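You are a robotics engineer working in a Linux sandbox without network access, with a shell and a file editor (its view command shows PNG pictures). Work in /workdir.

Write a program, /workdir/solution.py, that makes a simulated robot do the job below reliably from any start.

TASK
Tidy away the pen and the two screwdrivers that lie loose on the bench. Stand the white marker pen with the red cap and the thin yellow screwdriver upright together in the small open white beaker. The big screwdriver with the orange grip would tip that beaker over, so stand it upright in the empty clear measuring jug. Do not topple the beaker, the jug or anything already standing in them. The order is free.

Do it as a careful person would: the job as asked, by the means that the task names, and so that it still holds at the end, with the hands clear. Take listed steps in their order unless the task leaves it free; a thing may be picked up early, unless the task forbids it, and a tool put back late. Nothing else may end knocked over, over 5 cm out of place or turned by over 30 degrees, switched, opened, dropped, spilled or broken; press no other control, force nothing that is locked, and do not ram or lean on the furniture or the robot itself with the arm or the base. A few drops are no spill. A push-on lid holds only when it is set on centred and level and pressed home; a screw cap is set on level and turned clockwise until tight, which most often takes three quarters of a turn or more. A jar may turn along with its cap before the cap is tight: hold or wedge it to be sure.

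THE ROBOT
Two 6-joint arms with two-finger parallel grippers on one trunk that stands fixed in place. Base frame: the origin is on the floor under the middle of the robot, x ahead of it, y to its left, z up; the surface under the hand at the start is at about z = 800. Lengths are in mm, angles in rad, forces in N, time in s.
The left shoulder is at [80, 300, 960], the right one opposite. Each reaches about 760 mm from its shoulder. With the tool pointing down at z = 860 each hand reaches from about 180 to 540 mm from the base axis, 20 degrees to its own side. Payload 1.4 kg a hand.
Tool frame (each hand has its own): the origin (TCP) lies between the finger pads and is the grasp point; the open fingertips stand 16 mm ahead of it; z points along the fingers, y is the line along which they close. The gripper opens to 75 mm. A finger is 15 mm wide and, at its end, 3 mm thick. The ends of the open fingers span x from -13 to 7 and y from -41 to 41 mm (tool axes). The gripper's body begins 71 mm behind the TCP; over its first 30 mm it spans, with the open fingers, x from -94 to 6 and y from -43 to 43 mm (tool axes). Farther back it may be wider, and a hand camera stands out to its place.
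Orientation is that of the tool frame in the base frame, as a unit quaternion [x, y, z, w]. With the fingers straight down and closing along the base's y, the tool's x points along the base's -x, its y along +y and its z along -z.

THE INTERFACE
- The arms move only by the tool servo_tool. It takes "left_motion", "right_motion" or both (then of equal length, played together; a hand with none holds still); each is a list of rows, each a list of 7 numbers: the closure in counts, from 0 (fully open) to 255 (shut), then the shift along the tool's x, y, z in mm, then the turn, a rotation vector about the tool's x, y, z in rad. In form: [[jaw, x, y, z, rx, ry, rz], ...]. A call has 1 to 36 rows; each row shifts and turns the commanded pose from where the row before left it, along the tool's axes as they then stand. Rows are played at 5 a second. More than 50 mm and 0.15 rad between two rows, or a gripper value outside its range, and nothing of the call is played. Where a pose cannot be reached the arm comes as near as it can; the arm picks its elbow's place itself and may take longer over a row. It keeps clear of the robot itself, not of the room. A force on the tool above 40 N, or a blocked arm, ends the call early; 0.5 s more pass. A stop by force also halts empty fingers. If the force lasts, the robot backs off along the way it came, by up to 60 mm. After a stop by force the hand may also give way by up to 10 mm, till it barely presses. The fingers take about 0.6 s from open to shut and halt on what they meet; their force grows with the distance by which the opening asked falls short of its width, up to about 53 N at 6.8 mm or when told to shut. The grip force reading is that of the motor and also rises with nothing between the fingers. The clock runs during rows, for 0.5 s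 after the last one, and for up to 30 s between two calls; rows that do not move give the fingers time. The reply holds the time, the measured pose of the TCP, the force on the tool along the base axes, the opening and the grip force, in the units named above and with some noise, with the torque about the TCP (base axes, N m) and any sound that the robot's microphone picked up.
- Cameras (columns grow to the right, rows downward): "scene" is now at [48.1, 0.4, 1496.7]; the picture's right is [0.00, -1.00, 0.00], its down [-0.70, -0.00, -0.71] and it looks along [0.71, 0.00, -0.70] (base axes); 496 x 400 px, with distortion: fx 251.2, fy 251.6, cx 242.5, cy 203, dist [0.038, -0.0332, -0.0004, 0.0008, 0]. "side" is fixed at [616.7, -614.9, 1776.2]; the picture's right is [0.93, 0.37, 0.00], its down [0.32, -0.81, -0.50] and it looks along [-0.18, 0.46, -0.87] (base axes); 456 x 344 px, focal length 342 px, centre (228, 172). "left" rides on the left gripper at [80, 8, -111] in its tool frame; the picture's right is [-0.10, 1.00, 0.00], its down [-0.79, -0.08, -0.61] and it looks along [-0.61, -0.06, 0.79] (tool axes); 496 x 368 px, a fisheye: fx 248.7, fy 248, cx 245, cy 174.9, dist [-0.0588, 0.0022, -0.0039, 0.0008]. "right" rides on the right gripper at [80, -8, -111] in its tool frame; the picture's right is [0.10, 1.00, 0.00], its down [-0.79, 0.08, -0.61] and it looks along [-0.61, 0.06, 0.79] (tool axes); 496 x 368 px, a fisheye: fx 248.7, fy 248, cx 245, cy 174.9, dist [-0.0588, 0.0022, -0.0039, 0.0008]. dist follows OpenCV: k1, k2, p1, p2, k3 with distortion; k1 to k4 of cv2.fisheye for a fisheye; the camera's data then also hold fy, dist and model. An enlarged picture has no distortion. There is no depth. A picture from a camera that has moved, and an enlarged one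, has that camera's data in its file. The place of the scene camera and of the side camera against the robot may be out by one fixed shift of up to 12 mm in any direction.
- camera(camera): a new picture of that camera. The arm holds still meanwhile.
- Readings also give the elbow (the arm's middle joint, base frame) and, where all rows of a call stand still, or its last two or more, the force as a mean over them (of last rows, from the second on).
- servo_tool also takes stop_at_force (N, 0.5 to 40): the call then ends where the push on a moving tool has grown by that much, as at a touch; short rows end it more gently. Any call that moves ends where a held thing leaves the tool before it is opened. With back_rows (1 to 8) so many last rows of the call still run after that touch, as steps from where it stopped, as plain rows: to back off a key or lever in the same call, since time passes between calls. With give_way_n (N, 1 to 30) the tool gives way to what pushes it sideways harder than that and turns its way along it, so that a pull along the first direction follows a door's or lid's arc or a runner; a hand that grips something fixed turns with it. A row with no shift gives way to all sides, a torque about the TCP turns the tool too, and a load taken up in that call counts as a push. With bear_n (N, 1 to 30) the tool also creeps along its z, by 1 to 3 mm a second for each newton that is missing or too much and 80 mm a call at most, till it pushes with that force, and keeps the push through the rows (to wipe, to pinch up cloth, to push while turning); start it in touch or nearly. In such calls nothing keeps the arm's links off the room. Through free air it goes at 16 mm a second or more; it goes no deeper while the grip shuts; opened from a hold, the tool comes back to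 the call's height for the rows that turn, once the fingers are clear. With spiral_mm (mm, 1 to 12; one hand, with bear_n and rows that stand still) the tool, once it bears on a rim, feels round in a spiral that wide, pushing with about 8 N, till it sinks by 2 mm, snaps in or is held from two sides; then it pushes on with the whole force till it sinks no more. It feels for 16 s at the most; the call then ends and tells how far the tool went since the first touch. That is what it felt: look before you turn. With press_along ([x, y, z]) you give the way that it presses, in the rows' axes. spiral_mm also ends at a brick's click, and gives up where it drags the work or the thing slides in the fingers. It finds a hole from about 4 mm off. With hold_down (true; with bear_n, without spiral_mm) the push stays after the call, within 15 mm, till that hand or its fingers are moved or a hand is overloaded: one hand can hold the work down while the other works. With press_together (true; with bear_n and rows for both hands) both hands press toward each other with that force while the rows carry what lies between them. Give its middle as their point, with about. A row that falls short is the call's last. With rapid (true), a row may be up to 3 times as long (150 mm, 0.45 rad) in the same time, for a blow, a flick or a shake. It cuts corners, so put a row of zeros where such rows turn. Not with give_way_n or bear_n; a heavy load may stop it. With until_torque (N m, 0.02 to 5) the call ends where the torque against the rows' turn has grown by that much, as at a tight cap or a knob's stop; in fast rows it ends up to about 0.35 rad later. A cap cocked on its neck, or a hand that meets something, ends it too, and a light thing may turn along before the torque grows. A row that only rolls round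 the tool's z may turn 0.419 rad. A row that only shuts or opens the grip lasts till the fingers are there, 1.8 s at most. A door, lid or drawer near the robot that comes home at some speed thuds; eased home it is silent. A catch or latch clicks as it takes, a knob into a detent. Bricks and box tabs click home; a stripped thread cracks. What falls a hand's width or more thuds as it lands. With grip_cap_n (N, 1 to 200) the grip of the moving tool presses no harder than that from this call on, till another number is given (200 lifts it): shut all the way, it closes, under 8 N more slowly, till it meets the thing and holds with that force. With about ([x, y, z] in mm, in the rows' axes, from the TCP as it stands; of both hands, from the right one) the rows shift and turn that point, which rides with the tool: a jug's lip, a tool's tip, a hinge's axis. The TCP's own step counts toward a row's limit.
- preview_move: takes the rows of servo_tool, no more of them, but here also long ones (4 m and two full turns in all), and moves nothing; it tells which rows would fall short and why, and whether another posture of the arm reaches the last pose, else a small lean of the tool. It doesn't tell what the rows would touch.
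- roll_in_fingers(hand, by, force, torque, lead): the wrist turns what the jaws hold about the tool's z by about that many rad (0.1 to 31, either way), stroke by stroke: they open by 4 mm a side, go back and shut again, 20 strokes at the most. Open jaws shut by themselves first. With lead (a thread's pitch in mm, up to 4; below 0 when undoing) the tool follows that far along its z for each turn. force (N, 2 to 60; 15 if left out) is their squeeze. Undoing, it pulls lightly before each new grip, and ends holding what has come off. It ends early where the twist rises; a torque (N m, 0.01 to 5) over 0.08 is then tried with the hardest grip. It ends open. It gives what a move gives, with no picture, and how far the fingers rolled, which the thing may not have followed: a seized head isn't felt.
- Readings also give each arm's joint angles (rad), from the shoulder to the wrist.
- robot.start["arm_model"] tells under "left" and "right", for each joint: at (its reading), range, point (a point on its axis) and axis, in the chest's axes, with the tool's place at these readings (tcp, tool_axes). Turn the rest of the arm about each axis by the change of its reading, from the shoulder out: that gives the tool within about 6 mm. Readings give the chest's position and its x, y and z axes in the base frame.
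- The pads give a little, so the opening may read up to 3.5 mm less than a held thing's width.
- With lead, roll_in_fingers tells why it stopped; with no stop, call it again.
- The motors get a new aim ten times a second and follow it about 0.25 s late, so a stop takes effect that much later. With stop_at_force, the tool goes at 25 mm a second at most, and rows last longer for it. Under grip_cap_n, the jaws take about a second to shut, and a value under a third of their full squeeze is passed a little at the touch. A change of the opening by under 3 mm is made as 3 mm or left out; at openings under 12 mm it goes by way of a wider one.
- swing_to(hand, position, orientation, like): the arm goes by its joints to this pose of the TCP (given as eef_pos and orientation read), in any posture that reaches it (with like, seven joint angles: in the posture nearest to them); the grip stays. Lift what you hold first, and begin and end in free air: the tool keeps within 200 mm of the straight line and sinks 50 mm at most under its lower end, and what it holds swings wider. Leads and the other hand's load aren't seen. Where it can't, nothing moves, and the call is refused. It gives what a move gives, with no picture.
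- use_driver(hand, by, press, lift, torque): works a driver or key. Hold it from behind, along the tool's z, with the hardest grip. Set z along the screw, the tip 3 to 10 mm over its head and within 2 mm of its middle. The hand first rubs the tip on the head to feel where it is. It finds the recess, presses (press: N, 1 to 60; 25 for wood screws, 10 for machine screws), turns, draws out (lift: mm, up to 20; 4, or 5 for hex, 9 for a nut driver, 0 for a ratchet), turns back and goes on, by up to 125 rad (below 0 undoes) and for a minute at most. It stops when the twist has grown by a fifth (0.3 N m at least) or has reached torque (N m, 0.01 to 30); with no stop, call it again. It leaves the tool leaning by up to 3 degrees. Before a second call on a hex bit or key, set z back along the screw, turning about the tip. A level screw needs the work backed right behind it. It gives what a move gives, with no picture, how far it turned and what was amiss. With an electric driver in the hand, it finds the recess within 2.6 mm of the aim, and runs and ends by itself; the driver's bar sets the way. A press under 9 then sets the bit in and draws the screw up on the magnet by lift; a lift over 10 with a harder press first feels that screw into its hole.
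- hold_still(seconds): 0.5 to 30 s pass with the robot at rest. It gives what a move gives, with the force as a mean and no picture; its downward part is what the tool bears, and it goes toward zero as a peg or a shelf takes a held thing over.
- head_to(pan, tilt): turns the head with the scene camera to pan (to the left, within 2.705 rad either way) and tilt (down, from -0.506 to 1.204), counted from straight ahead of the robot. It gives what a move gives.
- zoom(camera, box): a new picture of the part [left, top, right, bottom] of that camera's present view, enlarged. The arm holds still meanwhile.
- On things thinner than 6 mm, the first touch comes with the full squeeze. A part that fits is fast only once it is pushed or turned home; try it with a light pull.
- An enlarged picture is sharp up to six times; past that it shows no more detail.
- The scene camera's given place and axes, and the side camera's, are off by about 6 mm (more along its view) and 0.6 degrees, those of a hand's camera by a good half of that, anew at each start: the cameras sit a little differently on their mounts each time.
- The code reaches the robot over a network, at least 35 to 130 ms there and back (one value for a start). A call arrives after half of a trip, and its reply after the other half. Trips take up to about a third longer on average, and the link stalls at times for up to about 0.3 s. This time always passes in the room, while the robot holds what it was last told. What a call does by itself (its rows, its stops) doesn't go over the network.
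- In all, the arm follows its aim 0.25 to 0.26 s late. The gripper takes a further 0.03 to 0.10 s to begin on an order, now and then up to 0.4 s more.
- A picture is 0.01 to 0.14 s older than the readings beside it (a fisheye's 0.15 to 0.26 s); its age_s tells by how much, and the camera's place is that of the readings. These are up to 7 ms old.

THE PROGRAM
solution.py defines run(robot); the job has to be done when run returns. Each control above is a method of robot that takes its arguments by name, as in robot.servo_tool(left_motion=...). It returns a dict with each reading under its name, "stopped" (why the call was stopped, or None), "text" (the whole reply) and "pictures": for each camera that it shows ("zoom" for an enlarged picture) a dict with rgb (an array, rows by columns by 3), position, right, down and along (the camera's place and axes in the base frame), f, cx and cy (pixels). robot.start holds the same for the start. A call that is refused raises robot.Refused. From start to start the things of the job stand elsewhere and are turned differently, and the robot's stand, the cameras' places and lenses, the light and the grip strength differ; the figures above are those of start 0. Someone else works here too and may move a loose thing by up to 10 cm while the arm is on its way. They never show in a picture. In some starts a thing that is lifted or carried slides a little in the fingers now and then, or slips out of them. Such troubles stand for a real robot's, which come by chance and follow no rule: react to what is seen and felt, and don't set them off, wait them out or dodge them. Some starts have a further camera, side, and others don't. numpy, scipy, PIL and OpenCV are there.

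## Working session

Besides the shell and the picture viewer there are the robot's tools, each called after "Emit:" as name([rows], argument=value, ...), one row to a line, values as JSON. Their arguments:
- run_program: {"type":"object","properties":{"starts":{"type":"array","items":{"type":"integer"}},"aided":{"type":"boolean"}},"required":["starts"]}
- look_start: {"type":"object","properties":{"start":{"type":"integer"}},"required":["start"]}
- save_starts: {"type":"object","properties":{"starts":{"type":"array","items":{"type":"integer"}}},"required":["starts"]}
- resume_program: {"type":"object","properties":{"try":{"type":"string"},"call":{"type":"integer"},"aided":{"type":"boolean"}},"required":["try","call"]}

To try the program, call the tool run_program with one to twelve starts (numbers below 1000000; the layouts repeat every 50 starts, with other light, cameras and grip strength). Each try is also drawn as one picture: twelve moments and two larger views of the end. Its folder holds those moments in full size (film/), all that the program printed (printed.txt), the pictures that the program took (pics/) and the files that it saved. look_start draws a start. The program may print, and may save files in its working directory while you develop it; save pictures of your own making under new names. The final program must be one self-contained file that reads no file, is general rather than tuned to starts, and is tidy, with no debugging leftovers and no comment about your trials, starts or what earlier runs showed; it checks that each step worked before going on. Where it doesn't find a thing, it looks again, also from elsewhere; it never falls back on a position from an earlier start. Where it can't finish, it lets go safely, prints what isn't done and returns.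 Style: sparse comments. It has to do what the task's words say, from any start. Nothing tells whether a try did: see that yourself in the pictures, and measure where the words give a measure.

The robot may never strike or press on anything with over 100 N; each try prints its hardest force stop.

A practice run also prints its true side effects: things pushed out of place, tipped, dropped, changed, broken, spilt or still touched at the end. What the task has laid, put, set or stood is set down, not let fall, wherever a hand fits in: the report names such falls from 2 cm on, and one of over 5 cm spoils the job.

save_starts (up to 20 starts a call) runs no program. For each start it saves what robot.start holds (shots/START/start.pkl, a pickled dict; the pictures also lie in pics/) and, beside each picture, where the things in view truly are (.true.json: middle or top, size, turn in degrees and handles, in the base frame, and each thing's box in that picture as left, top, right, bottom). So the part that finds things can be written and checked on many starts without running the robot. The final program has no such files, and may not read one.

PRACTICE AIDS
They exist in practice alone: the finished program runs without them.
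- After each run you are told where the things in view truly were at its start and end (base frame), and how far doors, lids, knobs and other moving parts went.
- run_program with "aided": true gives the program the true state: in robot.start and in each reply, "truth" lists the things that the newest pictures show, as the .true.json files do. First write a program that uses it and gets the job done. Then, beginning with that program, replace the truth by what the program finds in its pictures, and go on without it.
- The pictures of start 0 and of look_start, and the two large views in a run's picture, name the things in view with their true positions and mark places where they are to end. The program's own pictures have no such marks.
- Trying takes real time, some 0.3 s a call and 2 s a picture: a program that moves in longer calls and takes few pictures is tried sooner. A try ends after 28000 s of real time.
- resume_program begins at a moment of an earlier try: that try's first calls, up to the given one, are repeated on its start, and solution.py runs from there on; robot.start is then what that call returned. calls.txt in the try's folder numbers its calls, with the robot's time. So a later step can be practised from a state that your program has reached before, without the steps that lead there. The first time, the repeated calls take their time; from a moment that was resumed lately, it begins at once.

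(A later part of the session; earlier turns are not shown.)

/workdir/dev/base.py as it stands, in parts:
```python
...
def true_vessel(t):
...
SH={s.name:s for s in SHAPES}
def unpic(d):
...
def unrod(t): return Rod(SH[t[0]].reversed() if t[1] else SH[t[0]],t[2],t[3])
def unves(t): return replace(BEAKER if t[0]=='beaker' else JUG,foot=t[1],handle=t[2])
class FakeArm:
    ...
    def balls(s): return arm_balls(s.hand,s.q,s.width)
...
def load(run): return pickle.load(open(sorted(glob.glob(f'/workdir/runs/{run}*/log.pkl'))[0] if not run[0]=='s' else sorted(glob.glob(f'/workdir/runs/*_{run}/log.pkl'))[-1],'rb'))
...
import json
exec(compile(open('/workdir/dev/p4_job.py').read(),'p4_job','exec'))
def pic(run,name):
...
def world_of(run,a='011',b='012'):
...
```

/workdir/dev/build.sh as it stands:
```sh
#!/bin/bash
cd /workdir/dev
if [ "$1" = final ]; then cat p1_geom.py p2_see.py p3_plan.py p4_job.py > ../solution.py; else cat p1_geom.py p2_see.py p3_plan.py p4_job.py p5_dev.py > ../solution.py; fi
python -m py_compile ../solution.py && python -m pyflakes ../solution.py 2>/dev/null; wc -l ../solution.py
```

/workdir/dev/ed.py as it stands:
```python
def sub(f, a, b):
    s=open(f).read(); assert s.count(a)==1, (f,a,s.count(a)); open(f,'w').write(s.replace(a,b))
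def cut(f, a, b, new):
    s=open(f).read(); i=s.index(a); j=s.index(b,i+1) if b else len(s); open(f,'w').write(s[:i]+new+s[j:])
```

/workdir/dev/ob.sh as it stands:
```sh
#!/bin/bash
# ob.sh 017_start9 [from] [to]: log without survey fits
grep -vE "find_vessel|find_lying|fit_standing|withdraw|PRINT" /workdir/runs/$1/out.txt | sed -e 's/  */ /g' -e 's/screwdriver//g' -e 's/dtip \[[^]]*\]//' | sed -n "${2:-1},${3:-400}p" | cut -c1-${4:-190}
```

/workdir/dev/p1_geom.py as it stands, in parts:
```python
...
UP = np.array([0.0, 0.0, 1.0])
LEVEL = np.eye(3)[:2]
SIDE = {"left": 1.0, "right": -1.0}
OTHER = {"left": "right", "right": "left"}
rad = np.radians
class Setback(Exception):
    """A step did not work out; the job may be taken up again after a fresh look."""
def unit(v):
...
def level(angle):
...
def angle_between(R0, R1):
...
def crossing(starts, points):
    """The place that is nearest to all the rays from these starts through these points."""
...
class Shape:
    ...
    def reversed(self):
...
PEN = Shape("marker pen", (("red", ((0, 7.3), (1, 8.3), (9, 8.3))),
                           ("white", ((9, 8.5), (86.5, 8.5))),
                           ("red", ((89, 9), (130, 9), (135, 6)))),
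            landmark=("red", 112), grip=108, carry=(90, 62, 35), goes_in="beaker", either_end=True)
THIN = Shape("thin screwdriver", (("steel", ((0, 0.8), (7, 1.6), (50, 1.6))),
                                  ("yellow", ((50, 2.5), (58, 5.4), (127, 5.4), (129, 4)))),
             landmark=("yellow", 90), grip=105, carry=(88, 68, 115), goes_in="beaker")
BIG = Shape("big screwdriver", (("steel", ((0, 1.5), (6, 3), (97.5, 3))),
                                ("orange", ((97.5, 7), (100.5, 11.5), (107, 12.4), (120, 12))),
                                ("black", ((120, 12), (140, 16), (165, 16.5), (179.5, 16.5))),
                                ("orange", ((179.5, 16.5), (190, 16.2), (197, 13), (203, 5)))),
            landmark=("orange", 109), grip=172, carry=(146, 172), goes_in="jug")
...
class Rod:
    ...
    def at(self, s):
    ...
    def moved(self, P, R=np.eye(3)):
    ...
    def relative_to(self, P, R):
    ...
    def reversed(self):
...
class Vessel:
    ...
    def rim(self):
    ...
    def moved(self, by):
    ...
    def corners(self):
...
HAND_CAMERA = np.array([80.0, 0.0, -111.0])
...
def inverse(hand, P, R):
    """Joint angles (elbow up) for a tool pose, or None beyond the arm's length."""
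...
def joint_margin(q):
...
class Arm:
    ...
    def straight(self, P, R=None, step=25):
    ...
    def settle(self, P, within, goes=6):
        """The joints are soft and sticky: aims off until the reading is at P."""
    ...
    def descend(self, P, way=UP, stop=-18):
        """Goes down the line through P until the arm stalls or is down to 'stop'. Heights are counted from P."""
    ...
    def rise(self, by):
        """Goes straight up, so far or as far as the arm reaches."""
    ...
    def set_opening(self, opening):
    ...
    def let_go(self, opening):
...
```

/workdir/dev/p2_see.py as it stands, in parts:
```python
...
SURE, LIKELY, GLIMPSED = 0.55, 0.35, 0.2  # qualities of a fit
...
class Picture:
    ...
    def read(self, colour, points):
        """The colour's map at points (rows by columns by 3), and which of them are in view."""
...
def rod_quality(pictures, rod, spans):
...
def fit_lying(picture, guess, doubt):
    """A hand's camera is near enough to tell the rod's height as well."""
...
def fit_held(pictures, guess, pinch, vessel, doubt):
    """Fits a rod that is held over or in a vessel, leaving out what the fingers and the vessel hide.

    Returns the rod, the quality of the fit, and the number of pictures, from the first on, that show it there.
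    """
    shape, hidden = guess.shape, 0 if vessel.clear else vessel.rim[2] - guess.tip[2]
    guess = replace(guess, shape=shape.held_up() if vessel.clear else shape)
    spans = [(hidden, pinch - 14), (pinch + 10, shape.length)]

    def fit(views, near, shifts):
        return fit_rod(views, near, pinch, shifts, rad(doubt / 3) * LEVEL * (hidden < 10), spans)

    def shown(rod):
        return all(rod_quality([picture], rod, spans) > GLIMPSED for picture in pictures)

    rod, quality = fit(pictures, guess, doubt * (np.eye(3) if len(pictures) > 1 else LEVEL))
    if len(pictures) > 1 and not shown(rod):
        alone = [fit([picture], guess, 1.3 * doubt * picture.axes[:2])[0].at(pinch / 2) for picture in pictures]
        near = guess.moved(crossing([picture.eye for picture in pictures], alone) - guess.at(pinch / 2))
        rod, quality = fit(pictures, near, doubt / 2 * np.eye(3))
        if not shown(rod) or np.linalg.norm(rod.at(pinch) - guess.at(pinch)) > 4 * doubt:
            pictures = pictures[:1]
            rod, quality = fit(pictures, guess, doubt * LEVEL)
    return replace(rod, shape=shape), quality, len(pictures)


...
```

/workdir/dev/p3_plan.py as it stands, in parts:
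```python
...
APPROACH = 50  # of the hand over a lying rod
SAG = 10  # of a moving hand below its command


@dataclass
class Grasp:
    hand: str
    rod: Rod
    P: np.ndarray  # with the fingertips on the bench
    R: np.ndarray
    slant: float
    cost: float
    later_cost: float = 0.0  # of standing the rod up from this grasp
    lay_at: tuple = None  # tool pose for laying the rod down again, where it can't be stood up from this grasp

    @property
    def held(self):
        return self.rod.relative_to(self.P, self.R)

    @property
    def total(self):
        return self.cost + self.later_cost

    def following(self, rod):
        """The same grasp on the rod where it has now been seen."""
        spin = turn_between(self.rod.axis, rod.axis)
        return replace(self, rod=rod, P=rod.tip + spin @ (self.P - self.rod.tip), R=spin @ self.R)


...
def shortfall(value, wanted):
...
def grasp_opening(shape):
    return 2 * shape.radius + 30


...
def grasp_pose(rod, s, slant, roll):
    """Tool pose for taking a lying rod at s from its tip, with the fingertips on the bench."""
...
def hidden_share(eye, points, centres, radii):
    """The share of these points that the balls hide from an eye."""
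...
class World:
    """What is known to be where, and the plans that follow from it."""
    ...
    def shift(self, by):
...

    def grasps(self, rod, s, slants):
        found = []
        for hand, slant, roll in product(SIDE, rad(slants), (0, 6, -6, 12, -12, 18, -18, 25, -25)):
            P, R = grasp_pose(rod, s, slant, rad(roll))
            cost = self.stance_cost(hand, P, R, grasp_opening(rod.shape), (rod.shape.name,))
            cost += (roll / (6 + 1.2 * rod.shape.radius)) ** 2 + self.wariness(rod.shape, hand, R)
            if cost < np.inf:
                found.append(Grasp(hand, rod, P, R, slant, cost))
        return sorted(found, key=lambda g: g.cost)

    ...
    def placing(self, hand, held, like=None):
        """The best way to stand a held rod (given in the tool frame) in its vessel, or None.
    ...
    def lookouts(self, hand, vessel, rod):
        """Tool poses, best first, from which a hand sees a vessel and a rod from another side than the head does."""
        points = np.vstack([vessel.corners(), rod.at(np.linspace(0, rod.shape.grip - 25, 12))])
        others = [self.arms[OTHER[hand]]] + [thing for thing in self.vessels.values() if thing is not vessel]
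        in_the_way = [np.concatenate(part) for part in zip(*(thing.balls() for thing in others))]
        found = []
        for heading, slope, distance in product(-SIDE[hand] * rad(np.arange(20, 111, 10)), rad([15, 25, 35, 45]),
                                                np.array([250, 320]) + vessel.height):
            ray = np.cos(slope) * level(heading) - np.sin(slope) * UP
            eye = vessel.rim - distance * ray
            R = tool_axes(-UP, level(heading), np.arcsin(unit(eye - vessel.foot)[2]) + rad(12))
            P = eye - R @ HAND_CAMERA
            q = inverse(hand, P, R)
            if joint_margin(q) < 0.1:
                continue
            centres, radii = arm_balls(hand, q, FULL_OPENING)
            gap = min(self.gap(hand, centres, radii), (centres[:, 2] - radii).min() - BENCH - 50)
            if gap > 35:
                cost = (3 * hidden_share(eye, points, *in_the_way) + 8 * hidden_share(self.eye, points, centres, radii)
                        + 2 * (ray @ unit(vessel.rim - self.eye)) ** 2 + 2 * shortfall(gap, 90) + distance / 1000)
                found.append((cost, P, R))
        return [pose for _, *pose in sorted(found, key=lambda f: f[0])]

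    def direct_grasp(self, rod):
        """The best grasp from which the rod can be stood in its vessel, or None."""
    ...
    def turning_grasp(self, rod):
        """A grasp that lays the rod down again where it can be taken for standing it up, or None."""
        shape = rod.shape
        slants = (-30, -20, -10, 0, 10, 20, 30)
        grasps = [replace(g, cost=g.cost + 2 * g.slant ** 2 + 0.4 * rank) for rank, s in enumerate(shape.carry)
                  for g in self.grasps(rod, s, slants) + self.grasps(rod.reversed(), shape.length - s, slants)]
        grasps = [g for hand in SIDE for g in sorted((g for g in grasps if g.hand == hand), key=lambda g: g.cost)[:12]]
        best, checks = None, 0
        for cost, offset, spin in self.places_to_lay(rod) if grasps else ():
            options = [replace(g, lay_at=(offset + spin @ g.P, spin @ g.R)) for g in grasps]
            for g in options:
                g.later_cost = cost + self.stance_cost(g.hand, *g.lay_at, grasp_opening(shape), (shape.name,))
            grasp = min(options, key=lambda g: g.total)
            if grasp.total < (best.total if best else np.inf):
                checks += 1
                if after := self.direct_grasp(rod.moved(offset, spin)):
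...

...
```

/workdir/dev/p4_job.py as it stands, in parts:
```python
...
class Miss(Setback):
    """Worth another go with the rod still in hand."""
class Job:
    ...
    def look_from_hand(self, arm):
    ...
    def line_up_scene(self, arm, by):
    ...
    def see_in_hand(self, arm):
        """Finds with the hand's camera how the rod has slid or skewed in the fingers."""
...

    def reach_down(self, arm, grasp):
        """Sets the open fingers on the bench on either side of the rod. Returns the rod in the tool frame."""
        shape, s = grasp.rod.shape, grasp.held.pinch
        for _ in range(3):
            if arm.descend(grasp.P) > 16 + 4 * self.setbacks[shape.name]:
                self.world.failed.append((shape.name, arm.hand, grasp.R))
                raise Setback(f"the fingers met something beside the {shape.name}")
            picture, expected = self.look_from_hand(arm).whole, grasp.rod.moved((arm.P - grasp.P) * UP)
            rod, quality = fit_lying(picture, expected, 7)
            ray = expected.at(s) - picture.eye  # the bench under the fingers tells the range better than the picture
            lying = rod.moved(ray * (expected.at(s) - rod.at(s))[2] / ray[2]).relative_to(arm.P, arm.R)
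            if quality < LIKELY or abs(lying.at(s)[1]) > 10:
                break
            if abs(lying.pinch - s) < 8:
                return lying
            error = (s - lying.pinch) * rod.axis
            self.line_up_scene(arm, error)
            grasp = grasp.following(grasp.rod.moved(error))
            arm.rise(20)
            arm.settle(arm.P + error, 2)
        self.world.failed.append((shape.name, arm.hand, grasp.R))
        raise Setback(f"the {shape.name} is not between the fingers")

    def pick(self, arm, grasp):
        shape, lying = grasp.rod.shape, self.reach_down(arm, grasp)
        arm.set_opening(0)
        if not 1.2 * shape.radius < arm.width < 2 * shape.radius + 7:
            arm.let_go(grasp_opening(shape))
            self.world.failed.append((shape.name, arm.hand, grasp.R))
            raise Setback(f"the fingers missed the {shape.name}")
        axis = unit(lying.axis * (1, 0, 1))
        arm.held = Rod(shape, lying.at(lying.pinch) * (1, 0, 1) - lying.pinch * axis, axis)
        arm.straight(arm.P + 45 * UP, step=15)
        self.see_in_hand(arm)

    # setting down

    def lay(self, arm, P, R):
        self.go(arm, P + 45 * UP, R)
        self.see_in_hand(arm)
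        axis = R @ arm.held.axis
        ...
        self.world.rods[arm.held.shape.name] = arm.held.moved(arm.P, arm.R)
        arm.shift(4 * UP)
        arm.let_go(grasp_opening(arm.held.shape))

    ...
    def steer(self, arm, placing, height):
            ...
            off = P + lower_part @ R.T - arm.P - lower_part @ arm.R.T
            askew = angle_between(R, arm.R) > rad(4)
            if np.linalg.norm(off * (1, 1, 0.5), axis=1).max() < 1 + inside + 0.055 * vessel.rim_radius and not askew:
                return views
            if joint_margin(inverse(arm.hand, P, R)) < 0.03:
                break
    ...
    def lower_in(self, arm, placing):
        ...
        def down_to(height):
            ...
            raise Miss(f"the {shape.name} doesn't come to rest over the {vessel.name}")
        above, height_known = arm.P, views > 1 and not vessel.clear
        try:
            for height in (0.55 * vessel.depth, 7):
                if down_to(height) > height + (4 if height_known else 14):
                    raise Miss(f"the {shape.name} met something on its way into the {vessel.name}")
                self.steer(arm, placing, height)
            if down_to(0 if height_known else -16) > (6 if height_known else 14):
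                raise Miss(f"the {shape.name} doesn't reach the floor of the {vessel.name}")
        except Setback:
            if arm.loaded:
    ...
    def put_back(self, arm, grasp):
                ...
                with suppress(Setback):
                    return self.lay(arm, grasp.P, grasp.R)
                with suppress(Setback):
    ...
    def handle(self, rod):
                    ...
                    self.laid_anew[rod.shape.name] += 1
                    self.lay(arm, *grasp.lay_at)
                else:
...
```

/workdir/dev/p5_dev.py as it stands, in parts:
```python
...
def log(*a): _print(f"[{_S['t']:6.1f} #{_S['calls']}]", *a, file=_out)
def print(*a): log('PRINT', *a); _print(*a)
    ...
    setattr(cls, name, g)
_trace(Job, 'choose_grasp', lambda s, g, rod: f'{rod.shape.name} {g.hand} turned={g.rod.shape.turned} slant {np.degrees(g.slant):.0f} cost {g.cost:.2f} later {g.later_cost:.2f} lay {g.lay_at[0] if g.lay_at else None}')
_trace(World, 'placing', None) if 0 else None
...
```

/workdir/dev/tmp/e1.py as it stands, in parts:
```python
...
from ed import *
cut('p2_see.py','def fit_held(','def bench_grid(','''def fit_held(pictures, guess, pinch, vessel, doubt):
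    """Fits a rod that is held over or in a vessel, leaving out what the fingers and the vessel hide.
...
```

```bash
cd /workdir/dev; cat > t41.py <<'EOF'
import glob,re,collections,numpy as np
R=collections.defaultdict(list)
for f in sorted(glob.glob('/workdir/runs/0[23][0-9]_*/out.txt')):
    if int(f.split('/')[-2][:3])<24: continue
    last=None; name=None
    for l in open(f):
        m=re.search(r'descend height (\S+) .*lag \[(.*)\]',l)
        if m: last=(float(m[1]),float(m[2].split()[2]))
        m=re.search(r'locate (\w+)',l)
        if m: name=m[1]
        if re.search(r'\] lower_in  ?\(',l): R[name].append(last)
for n,v in R.items():
    v=np.array(v); st=v[:,1]<-8
    print(n,len(v),'stalled',st.sum(),'heights of stalls',np.percentile(v[st,0],[0,10,50,90,100]).round(1),'others',np.percentile(v[~st,0],[0,50,100]).round(1) if (~st).any() else '')
EOF
python t41.py; cat > t42.py <<'EOF'
exec(open('/workdir/dev/base.py').read())
out=[]
for f in sorted(glob.glob('/workdir/runs/0[23][0-9]_*/log.pkl')):
    if int(f.split('/')[-2][:3])<25: continue
    L=pickle.load(open(f,'rb')); seen=set()
    for e in L:
        if e['tag']=='locate' and e.get('more') and e['fit'][0] not in seen:
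            seen.add(e['fit'][0]); foot=e['vessels'][SH[e['fit'][0]].goes_in][1]
            a,b=(unit((foot-p['position'])[:2]) for p in (e['pic'],e['more'][0]))
            out.append((e['fit'][0][:4],round(np.degrees(np.arccos(a@b)))))
for n in ('mark','thin','big '): print(n,sorted(a for m,a in out if m==n))
EOF
python t42.py; ./ob.sh 033_start43 1 400 175 | grep -E "locate thin|bring_over" | sed -n 2,4p
```

```text
marker 33 stalled 18 heights of stalls [1.2 1.4 2.  3.8 4.7] others [-1.7  0.8  1.4]
thin 32 stalled 21 heights of stalls [1.5 2.  2.8 4.2 4.6] others [-0.7  0.8  1.5]
big 30 stalled 28 heights of stalls [-6.7 -1.5  0.4  3.   5.1] others [-1.4  0.7  2.7]
mark [9, 11, 19, 19, 21, 24, 24, 24, 25, 29, 31, 32, 32, 32, 32, 33, 34, 39, 46, 48, 53, 58, 59, 69, 70, 78, 86, 88, 89, 89]
thin [11, 19, 19, 20, 21, 24, 25, 25, 25, 29, 31, 32, 32, 32, 33, 34, 39, 47, 49, 54, 58, 59, 63, 69, 69, 78, 89, 89, 90]
big  [54, 65, 65, 65, 67, 68, 68, 68, 70, 72, 72, 73, 74, 74, 74, 74, 75, 75, 75, 75, 76, 76, 77, 77, 78]
[ 160.9 #141] locate thin  q 0.64 d [ 16.5 8.6 -16.1] ang 13.0 relerr [ 14.1 4.8 -16.9] tip [-30.5 40.7 111.9] ax [0.38, 0.2] views 2 #62
[ 163.7 #142] bring_over_vessel pinch 106.3 droop 20.1 cost 1.77 spot [-14. 0. 3.] axis [0.21, 0.2, 0.96] way [0.09, 0.0, 1.0] z [0.56, -0.77, -0.3] shift [-31.7 -2.4 0. ] (1.
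[ 163.7 #145] locate thin  q 0.60 d [ 6.6 -2.3 -8. ] ang 2.8 relerr [ 21.5 4.9 -24.9] tip [ 2.1 4. 83.8] ax [0.21, 0.15] views 2 #67
```

```bash
cd /workdir/dev; cat > t43.py <<'EOF'
exec(open('/workdir/dev/base.py').read())
TN={'marker pen':'marker pen','thin screwdriver':'precision driver','big screwdriver':'cross screwdriver','beaker':'concentrate beaker','jug':'measuring jug'}
out=[]
for f in sorted(glob.glob('/workdir/runs/0[23][0-9]_*/log.pkl')):
    if int(f.split('/')[-2][:3])<24: continue
    L=pickle.load(open(f,'rb'))
    for i,e in enumerate(L):
        if e['tag']=='locate' and e.get('more') and e['fit'][0]!=BIG.name and TN[e['fit'][0]] in e['truth']:
            r=unrod(e['fit']); v=unves(e['vessels']['beaker']); jug=unves(e['vessels']['jug'])
            if r.tip[2]<v.rim[2]: continue
            t=e['truth'][TN[r.shape.name]]; tv=true_vessel(e['truth'][TN[v.name]])
            rel=r.at(r.shape.length/2)-t['centre']-(v.foot-tv.foot)
            eye=e['more'][0]['position']; a,b=(unit((v.foot-p['position'])[:2]) for p in (e['pic'],e['more'][0]))
            aim=[x for x in L[:i] if x['tag']=='aim_camera'][-1]
            out.append((r.shape is THIN,np.degrees(np.arccos(a@b)),hidden_share(eye,v.corners(),*jug.balls()),aim['q'],np.linalg.norm(rel[:2]),abs(rel[2]),np.degrees(np.arcsin(unit(eye-v.rim)[2]))))
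A=np.array(out,float)
for thin in (0,1):
  for lo,hi in ((0,27),(27,42),(42,65),(65,120)):
    for h0,h1 in ((-1,0.2),(0.2,1.1)):
        m=(A[:,0]==thin)&(A[:,1]>=lo)&(A[:,1]<hi)&(A[:,2]>h0)&(A[:,2]<=h1)
        if m.any(): print('thin' if thin else 'pen ',lo,hi,'through jug' if h0>0 else 'free       ',m.sum(),'aim q',np.percentile(A[m,3],[0,50]).round(2).tolist(),'xy',np.percentile(A[m,4],[50,90,100]),'z',np.percentile(A[m,5],[50,90,100]),'slope',np.median(A[m,6]).round())
EOF
python t43.py
```

```text
pen  0 27 free        41 aim q [0.51, 0.61] xy [2.5 4.1 5.1] z [0.7 2.2 2.4] slope 15.0
pen  27 42 free        30 aim q [0.49, 0.66] xy [2.4 4.6 7.4] z [1.9 3.4 4.2] slope 35.0
pen  27 42 through jug 2 aim q [0.48, 0.48] xy [4.6 4.8 4.8] z [3.7 3.8 3.8] slope 16.0
pen  42 65 free        20 aim q [0.59, 0.63] xy [3.4 5.5 7.5] z [1.5 3.  4.5] slope 25.0
pen  42 65 through jug 3 aim q [0.56, 0.61] xy [2.9 3.4 3.6] z [2.1 2.2 2.3] slope 34.0
pen  65 120 free        24 aim q [0.56, 0.61] xy [1.9 3.5 4.3] z [0.8 2.5 2.8] slope 35.0
thin 0 27 free        64 aim q [0.45, 0.53] xy [ 3.2 13.4 27.7] z [ 1.2 14.3 25.3] slope 15.0
thin 27 42 free        41 aim q [0.47, 0.55] xy [ 2.3  6.2 25.3] z [ 1.9  4.4 22.7] slope 35.0
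thin 27 42 through jug 6 aim q [0.43, 0.49] xy [ 4.2 10.6 15.7] z [ 1.4  8.2 13.6] slope 16.0
thin 42 65 free        42 aim q [0.53, 0.57] xy [ 2.1  5.4 11.5] z [1.5 2.7 5.7] slope 34.0
thin 65 120 free        23 aim q [0.51, 0.55] xy [2.  4.1 4.9] z [1.4 3.1 3.6] slope 35.0
```

```bash
cd /workdir/dev; cat > tmp/e2.py <<'EOF'
import sys; sys.path.insert(0,'/workdir/dev')
from ed import *
cut('p2_see.py','''    def shown(rod):''','''    return replace(rod, shape=shape), quality, len(pictures)''','''    if len(pictures) > 1:
        alone = [fit([picture], guess, 20 * picture.axes[:2])[0].at(pinch / 2) for picture in pictures]
        jump = crossing([picture.eye for picture in pictures], alone) - guess.at(pinch / 2)
        rod, quality = fit(pictures, guess, doubt * np.eye(3))
        other, its_quality = fit(pictures, guess.moved(jump), 4 * np.eye(3))
        if its_quality > quality + 0.02 and np.linalg.norm(jump) < 60:
            rod, quality = other, its_quality
        if all(rod_quality([picture], rod, spans) > GLIMPSED for picture in pictures):
            return replace(rod, shape=shape), quality, 2
    rod, quality = fit(pictures[:1], guess, doubt * LEVEL)
''')
sub('p2_see.py','return replace(rod, shape=shape), quality, len(pictures)','return replace(rod, shape=shape), quality, 1')
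sub('p3_plan.py','''        others = [self.arms[OTHER[hand]]] + [thing for thing in self.vessels.values() if thing is not vessel]
        in_the_way = [np.concatenate(part) for part in zip(*(thing.balls() for thing in others))]
''','''        in_the_way = [(4, self.arms[OTHER[hand]].balls())]
        in_the_way += [(1 if v.clear else 3, v.balls()) for v in self.vessels.values() if v is not vessel]
        from_head = unit((vessel.rim - self.eye) * (1, 1, 0))
''')
sub('p3_plan.py','''                cost = (3 * hidden_share(eye, points, *in_the_way) + 8 * hidden_share(self.eye, points, centres, radii)
                        + 2 * (ray @ unit(vessel.rim - self.eye)) ** 2 + 2 * shortfall(gap, 90) + distance / 1000)
''','''                cost = (sum(weight * hidden_share(eye, points, *balls) for weight, balls in in_the_way)
                        + 8 * hidden_share(self.eye, points, centres, radii) + 3 * (level(heading) @ from_head) ** 2
                        + slope + 2 * shortfall(gap, 90) + distance / 1000)
''')
sub('p4_job.py','''            askew = angle_between(R, arm.R) > rad(4)
            if np.linalg.norm(off * (1, 1, 0.5), axis=1).max() < 1 + inside + 0.055 * vessel.rim_radius and not askew:
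                return views
''','''            off, askew = np.linalg.norm(off * (1, 1, 0.5), axis=1).max(), angle_between(R, arm.R) > rad(4)
            if off < 1 + inside + 0.055 * vessel.rim_radius and not askew:
                return views
            if inside and off > 0.7 * vessel.rim_radius:
                raise Miss(f"the {seen.shape.name} is not going into the {vessel.name}")
''')
sub('p4_job.py','''            if down_to(0 if height_known else -16) > (6 if height_known else 14):
                raise Miss(f"the {shape.name} doesn't reach the floor of the {vessel.name}")
''','''            if not -leeway - 6 < down_to(-leeway - 8) < leeway + 2:
                raise Miss(f"the {shape.name} doesn't meet the floor of the {vessel.name}")
''')
sub('p4_job.py','''        above, height_known = arm.P, views > 1 and not vessel.clear
''','''        above, leeway = arm.P, 4 if views > 1 and not vessel.clear else 13
''')
sub('p4_job.py','''height + (4 if height_known else 14):''','''height + leeway:''')
EOF
python tmp/e2.py; sed -n '/^def fit_held/,/^def bench_grid/p' p2_see.py | tail -18; python t40.py | cut -c1-260
cat > t44.py <<'EOF'
exec(open('/workdir/dev/base.py').read())
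out=[]
for f in sorted(glob.glob('/workdir/runs/0[23][0-9]_*/log.pkl')):
    if int(f.split('/')[-2][:3])<25: continue
    L=pickle.load(open(f,'rb')); seen=set()
    for e in L:
        if e['tag']=='locate' and e['fit'][0] not in seen:
            seen.add(e['fit'][0]); r=unrod(e['guess'])
            w=World({h:FakeArm(h) for h in SIDE}); w.eye=np.array(e['pic']['position']); w.vessels={n:unves(v) for n,v in e['vessels'].items()}
            hand=min(SIDE,key=lambda h:np.linalg.norm(e['arms'][h][0]-r.at(r.shape.grip))); q=inverse(hand,*e['arms'][hand][:2])
            if q is None: continue
            w.arms[hand].q=q; w.arms[hand].width=e['arms'][hand][2]; v=w.vessels[r.shape.goes_in]
            P,R=w.lookouts(OTHER[hand],v,r)[0]; eye=P+R@HAND_CAMERA
            a,b=unit((v.foot-w.eye)[:2]),unit((v.foot-eye)[:2])
            out.append((r.shape.name[:4],round(np.degrees(np.arccos(a@b))),round(np.degrees(np.arcsin(unit(eye-v.rim)[2]))),round(10*hidden_share(eye,v.corners(),*w.vessels['jug'].balls())) if v.name=='beaker' else 0))
for n in ('thin','big '): print(n,' '.join('%d/%d/%d'%a[1:] for a in sorted(out) if a[0]==n))
EOF
python t44.py
```

```text
    def fit(views, near, shifts):
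        return fit_rod(views, near, pinch, shifts, rad(doubt / 3) * LEVEL * (hidden < 10), spans)

    if len(pictures) > 1:
        alone = [fit([picture], guess, 20 * picture.axes[:2])[0].at(pinch / 2) for picture in pictures]
        jump = crossing([picture.eye for picture in pictures], alone) - guess.at(pinch / 2)
        rod, quality = fit(pictures, guess, doubt * np.eye(3))
        other, its_quality = fit(pictures, guess.moved(jump), 4 * np.eye(3))
        if its_quality > quality + 0.02 and np.linalg.norm(jump) < 60:
            rod, quality = other, its_quality
        if all(rod_quality([picture], rod, spans) > GLIMPSED for picture in pictures):
            return replace(rod, shape=shape), quality, 2
    rod, quality = fit(pictures[:1], guess, doubt * LEVEL)
    return replace(rod, shape=shape), quality, 1


def bench_grid(step):
158 0 0.58 2 [-32.9  39.2 116.8] [0.95, 0.21] | 158 15 0.65 2 [-28.9  40.  111.7] [0.94, 0.36] | 158 25 0.63 2 [-23.1  42.2 108.5] [0.92, 0.34] | 158 35 0.65 2 [-28.5  40.  111.5] [0.94, 0.36] | 
162 0 0.7 2 [-13.    6.  111.1] [0.88, 0.52] | 162 15 0.69 2 [-12.4   6.2 111.1] [0.88, 0.51] | 162 25 0.71 2 [-12.8   6.3 110.9] [0.89, 0.53] | 162 35 0.7 2 [-13.5   6.7 111.4] [0.89, 0.52] | 
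181 0 0.66 2 [-27.5  -1.9 115.4] [0.83, 0.5] | 181 15 0.67 2 [-26.2  -1.6 114.8] [0.85, 0.5] | 181 25 0.66 2 [-26.6  -1.8 114.8] [0.83, 0.5] | 181 35 0.67 2 [-27.5  -1.6 114.7] [0.84, 0.51] | 
188 0 0.61 2 [-21.3   2.7 110.5] [0.84, 0.38] | 188 15 0.62 2 [-21.    2.8 110.6] [0.84, 0.4] | 188 25 0.62 2 [-21.    2.8 110.5] [0.84, 0.39] | 188 35 0.61 2 [-19.9   2.9 110.5] [0.77, 0.44] | 
195 0 0.7 2 [-29.3  -2.4  65.2] [0.76, 0.65] | 195 15 0.73 2 [-27.4  -1.3  64.7] [0.78, 0.69] | 195 25 0.74 2 [-27.5  -1.2  64.8] [0.78, 0.69] | 195 35 0.77 2 [-27.5  -1.4  64.1] [0.83, 0.71] | 
212 0 0.77 2 [-29.6  -3.4  38.9] [0.83, 0.72] | 212 15 0.81 2 [-29.1  -3.1  38.1] [0.85, 0.77] | 212 25 0.86 2 [-28.5  -3.   37.9] [0.92, 0.8] | 212 35 0.85 2 [-27.9  -2.9  37.7] [0.92, 0.77] | 
thin 48/35/2 48/35/2 57/35/7 58/35/0 58/35/10 60/25/10 60/25/10 60/25/10 60/35/10 61/25/0 61/25/10 63/35/3 63/35/8 63/35/8 64/25/10 66/25/0 67/25/10 68/25/10 68/35/0 68/35/1 70/35/8 72/35/10 72/45/2 73/35/10 75/35/2 76/45/0 87/15/0 88/35/0 89/35/0
big  53/15/0 64/15/0 65/15/0 65/15/0 67/15/0 67/15/0 67/15/0 69/15/0 71/15/0 71/15/0 72/15/0 73/15/0 73/15/0 73/15/0 74/15/0 74/15/0 74/15/0 75/15/0 75/15/0 75/15/0 75/15/0 76/15/0 76/15/0 76/15/0 77/15/0
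```

```bash
cd /workdir/dev; cat > t45.py <<'EOF'
exec(open('/workdir/dev/base.py').read())
from multiprocessing import Pool
TN={'marker pen':'marker pen','thin screwdriver':'precision driver','big screwdriver':'cross screwdriver','beaker':'concentrate beaker','jug':'measuring jug'}
def cases(f):
    L=pickle.load(open(f,'rb')); out=[]
    for i,e in enumerate(L):
        if e['tag']=='locate' and e.get('more') and TN[e['fit'][0]] in e['truth'] and L[i-1]['tag']=='aim_camera':
            g=unrod(e['guess']); v=unves(e['vessels'][g.shape.goes_in]); t=e['truth'][TN[g.shape.name]]; tv=true_vessel(e['truth'][TN[v.name]])
            doubt=15 if L[i-3]['tag']=='see_in_hand' else 8 if g.tip[2]>v.rim[2] else 4
            pics=[unpic(e['pic'])]+[unpic(p) for p in e['more']]
            r,q,n=fit_held(pics,g,e['pivot'],v,doubt)
            rel=lambda r:r.at(r.shape.length/2-6*(r.shape.name==BIG.name))-t['centre']-(v.foot-tv.foot)
            out.append((f.split('/')[-2],i,g.shape.name[:4],doubt,rel(unrod(e['fit'])),round(q,2),n,rel(r)))
    return out
fs=[f for f in sorted(glob.glob('/workdir/runs/0[23][0-9]_*/log.pkl')) if int(f.split('/')[-2][:3])>=25]
with Pool(2) as p: R=[c for o in p.map(cases,fs) for c in o]
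N=np.linalg.norm
for n in ('mark','thin','big '):
    A=np.array([(N(c[4]),N(c[7])) for c in R if c[2]==n and c[5]>LIKELY]); print(n,len(A),'old',np.percentile(A[:,0],[50,90,99,100]),'new',np.percentile(A[:,1],[50,90,99,100]))
for c in R:
    if N(c[7])>N(c[4])+4 or (N(c[7])>12 and c[2]!='big '): print(*c)
EOF
time python t45.py
cat > t46.py <<'EOF'
exec(open('/workdir/dev/base.py').read())
w=world_of('032_start45'); pen=w.rods[PEN.name]; print(pen.tip,pen.axis,w.vessels['beaker'].foot,w.rods[THIN.name].tip)
for way in (pen,pen.reversed()):
  for s in (35,62,90,108):
    for roll in (25,30,35,40,45):
        row=[]
        for slant in (-20,0,12,26):
            best=-1
            for sg in (1,-1):
                P,R=grasp_pose(way,s,rad(slant),rad(sg*roll))
                best=max(best,min(joint_margin(inverse('left',P+h*UP,R)) for h in (-6,APPROACH)))
            row.append(round(float(best),2))
        if s in (35,108): print(way.shape.turned,s,roll,row)
EOF
ls ../runs/032_start45/pics/*.png | head -4 | xargs -n1 basename; python t46.py
```

```text
mark 203 old [2.4 5.  7.9 8.7] new [2.4 4.8 7.9 8.7]
thin 270 old [ 2.8  7.  33.4 35.3] new [ 2.9  5.9 33.7 35.3]
big  204 old [ 6.7 17.2 45.  57. ] new [ 6.7 15.6 23.1 23.7]
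025_start137 180 big  15 [3.4 2.7 3.3] 0.73 1 [13.   1.6 -5.2]
026_start114 69 thin 15 [ 27.    6.1 -21.9] 0.55 2 [ 27.1   6.1 -21.8]
026_start136 113 thin 15 [12.6  4.2  3.7] 0.46 2 [12.7  4.2  3.6]
026_start136 119 thin 15 [10.   4.  -8.4] 0.5 2 [ 9.6  4.  -7.8]
031_start1107 121 thin 4 [-0.5  0.1 -0.3] 0.85 1 [-3.   0.4  3.9]
031_start1107 190 big  8 [ 5.7 -0.1 -0.5] 0.43 2 [ 6.5 -0.2 -7.5]
031_start1135 62 thin 15 [ 24.2   7.3 -22.7] 0.61 2 [ 24.3   7.3 -22.8]
031_start1135 68 thin 15 [ 14.9   4.9 -13.6] 0.72 2 [ 14.9   5.  -13.5]
033_start43 62 thin 15 [ 14.1   4.8 -16.9] 0.64 2 [ 14.4   4.8 -17.2]
033_start43 67 thin 8 [ 21.5   4.9 -24.9] 0.6 2 [ 21.7   4.9 -25.4]
033_start43 73 thin 8 [ 21.8   4.7 -25.3] 0.59 2 [ 21.8   4.7 -25.2]
033_start43 80 thin 15 [ 12.2   4.9 -17.6] 0.49 2 [ 13.    4.5 -17.7]
033_start43 90 thin 15 [ 16.9   4.4 -19.4] 0.6 2 [ 17.2   4.5 -19.7]
000_left.png
000_right.png
000_scene.png
000_side.png
[703.  360.4 809. ] [ 0. -1.  0.] [708.9 110.4 800. ] [594.6 327.6 805.4]
False 35 25 [-1.0, -1.0, -1.0, -1.0]
False 35 30 [-0.01, 0.0, -1.0, -1.0]
False 35 35 [0.37, 0.37, 0.24, -1.0]
False 35 40 [0.43, 0.53, 0.48, 0.21]
False 35 45 [0.43, 0.53, 0.58, 0.43]
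False 108 25 [-1.0, -1.0, -1.0, -1.0]
False 108 30 [0.07, -1.0, -1.0, -1.0]
False 108 35 [0.41, 0.25, -0.14, -1.0]
False 108 40 [0.54, 0.5, 0.3, -1.0]
False 108 45 [0.54, 0.62, 0.51, 0.09]
True 35 25 [-1.0, -1.0, -1.0, -1.0]
True 35 30 [-1.0, 0.02, -1.0, -1.0]
True 35 35 [0.31, 0.38, 0.29, -0.03]
True 35 40 [0.38, 0.48, 0.52, 0.31]
True 35 45 [0.38, 0.48, 0.53, 0.5]
True 108 25 [-1.0, -1.0, -1.0, -1.0]
True 108 30 [0.07, -0.16, -1.0, -1.0]
True 108 35 [0.41, 0.32, 0.11, -1.0]
True 108 40 [0.49, 0.55, 0.4, -0.08]
True 108 45 [0.49, 0.58, 0.59, 0.28]
real	1m42.358s
user	3m5.712s
sys	0m2.551s
```

View /workdir/runs/032_start45/pics/011_zoom.png

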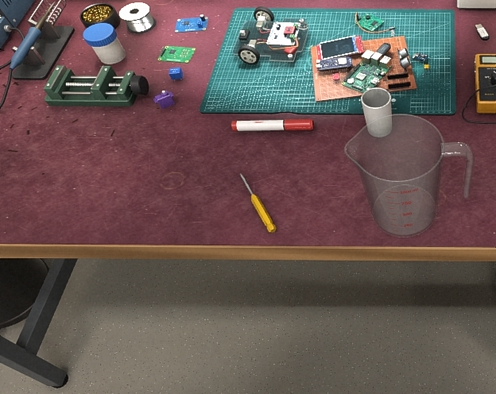

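```bash
cd /workdir/dev; cat > tmp/e3.py <<'EOF'
import sys; sys.path.insert(0,'/workdir/dev')
from ed import *
sub('p3_plan.py','''SAG = 10  # of a moving hand below its command
''','''SAG = 10  # of a moving hand below its command
GRASP_PLAY = 15  # between each open finger and the rod
ROLLS = (0, 6, 12, 18, 25)  # of the hand round a lying rod, in degrees
STEEP_ROLLS = (30, 35, 40, 45)  # these reach further, but hold too little of the rod for standing it up
''')
sub('p3_plan.py','return 2 * shape.radius + 30','return 2 * (shape.radius + GRASP_PLAY)')
sub('p3_plan.py','''    def grasps(self, rod, s, slants):
        found = []
        for hand, slant, roll in product(SIDE, rad(slants), (0, 6, -6, 12, -12, 18, -18, 25, -25)):
''','''    def grasps(self, rod, s, slants, rolls=ROLLS):
        found = []
        for hand, slant, roll in product(SIDE, rad(slants), np.union1d(rolls, np.negative(rolls))):
''')
sub('p3_plan.py','''        slants = (-30, -20, -10, 0, 10, 20, 30)
''','''        angles = (-30, -20, -10, 0, 10, 20, 30), ROLLS + STEEP_ROLLS
''')
sub('p3_plan.py','self.grasps(rod, s, slants) + self.grasps(rod.reversed(), shape.length - s, slants)]','self.grasps(rod, s, *angles) + self.grasps(rod.reversed(), shape.length - s, *angles)]')
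sub('p3_plan.py','''    @property
    def total(self):''','''    @property
    def dip(self):
        """How far the lower fingertip goes down as the fingers open."""
        return GRASP_PLAY * abs(self.R[2, 1])

    @property
    def total(self):''')
cut('p4_job.py','    def reach_down(','    # setting down','''    def reach_down(self, arm, grasp):
        """Sets the open fingers on the bench on either side of the rod. Returns the rod as the hand sees it."""
        shape, s = grasp.rod.shape, grasp.held.pinch
        for _ in range(3):
            height = arm.descend(grasp.P + grasp.dip * UP)
            if height > 16 + 4 * self.setbacks[shape.name]:
                self.world.failed.append((shape.name, arm.hand, grasp.R))
                raise Setback(f"the fingers met something beside the {shape.name}")
            picture, expected = self.look_from_hand(arm).whole, grasp.rod.moved(height * UP)
            rod, quality = fit_lying(picture, expected, 7)
            ray = expected.at(s) - picture.eye  # the bench under the fingers tells the range better than the picture
            rod = rod.moved(ray * (expected.at(s) - rod.at(s))[2] / ray[2])
            lying = rod.relative_to(arm.P - grasp.dip * UP, arm.R)
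            if quality < LIKELY or abs(lying.at(s)[1]) > 10:
                break
            if abs(lying.pinch - s) < 8:
                return rod
            error = (s - lying.pinch) * rod.axis
            self.line_up_scene(arm, error)
            grasp = grasp.following(grasp.rod.moved(error))
            arm.rise(20)
            arm.settle(arm.P + error, 2)
        self.world.failed.append((shape.name, arm.hand, grasp.R))
        raise Setback(f"the {shape.name} is not between the fingers")

    def pick(self, arm, grasp):
        shape, rod = grasp.rod.shape, self.reach_down(arm, grasp)
        if grasp.dip > 4:
            arm.set_opening(2 * shape.radius + 8)
            arm.shift(-grasp.dip * UP)
        arm.set_opening(0)
        if not 1.2 * shape.radius < arm.width < 2 * shape.radius + 7:
            arm.let_go(grasp_opening(shape))
            self.world.failed.append((shape.name, arm.hand, grasp.R))
            raise Setback(f"the fingers missed the {shape.name}")
        lying = rod.relative_to(arm.P, arm.R)
        axis = unit(lying.axis * (1, 0, 1))
        arm.held = Rod(shape, lying.at(lying.pinch) * (1, 0, 1) - lying.pinch * axis, axis)
        arm.straight(arm.P + 45 * UP, step=15)
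        self.see_in_hand(arm)

''')
sub('p4_job.py','''    def lay(self, arm, P, R):
        self.go''','''    def lay(self, arm, grasp, P, R):
        self.go''')
sub('p4_job.py','arm.shift(4 * UP)','arm.shift((4 + grasp.dip) * UP)')
sub('p4_job.py','self.lay(arm, grasp.P, grasp.R)','self.lay(arm, grasp, grasp.P, grasp.R)')
sub('p4_job.py','self.lay(arm, *grasp.lay_at)','self.lay(arm, grasp, *grasp.lay_at)')
sub('p5_dev.py',"slant {np.degrees(g.slant):.0f} cost","slant {np.degrees(g.slant):.0f} dip {g.dip:.1f} cost")
EOF
python tmp/e3.py; cat > t47.py <<'EOF'
exec(open('/workdir/dev/base.py').read())
w=world_of('032_start45'); pen=w.rods[PEN.name]
t=time.process_time(); print(w.direct_grasp(pen)); g=w.turning_grasp(pen); print(time.process_time()-t)
print(g and (g.hand,np.degrees(g.slant),g.dip,g.cost,g.later_cost,g.P,g.lay_at[0],g.held.pinch))
for sl in (5,19): 
    p=w.placing('left',pen.relative_to(*grasp_pose(pen,108,rad(sl),0))); print(p and (p.cost,p.R[:,2].round(2).tolist()))
EOF
python t47.py
```

```text
None
2.510421634
('left', np.float64(-10.0), np.float64(8.603646545265693), np.float64(4.40120126173512), np.float64(2.665542956039931), array([696.4, 267.9, 820.1]), array([536.4, 427.9, 820.1]), np.float64(45.00000000000003))
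(np.float64(1.716693982757523), [0.65, -0.71, -0.26])
(np.float64(4.030485915661874), [0.86, -0.24, -0.45])
```

```bash
cd /workdir/dev; ./build.sh
```

```text
1783 ../solution.py
```

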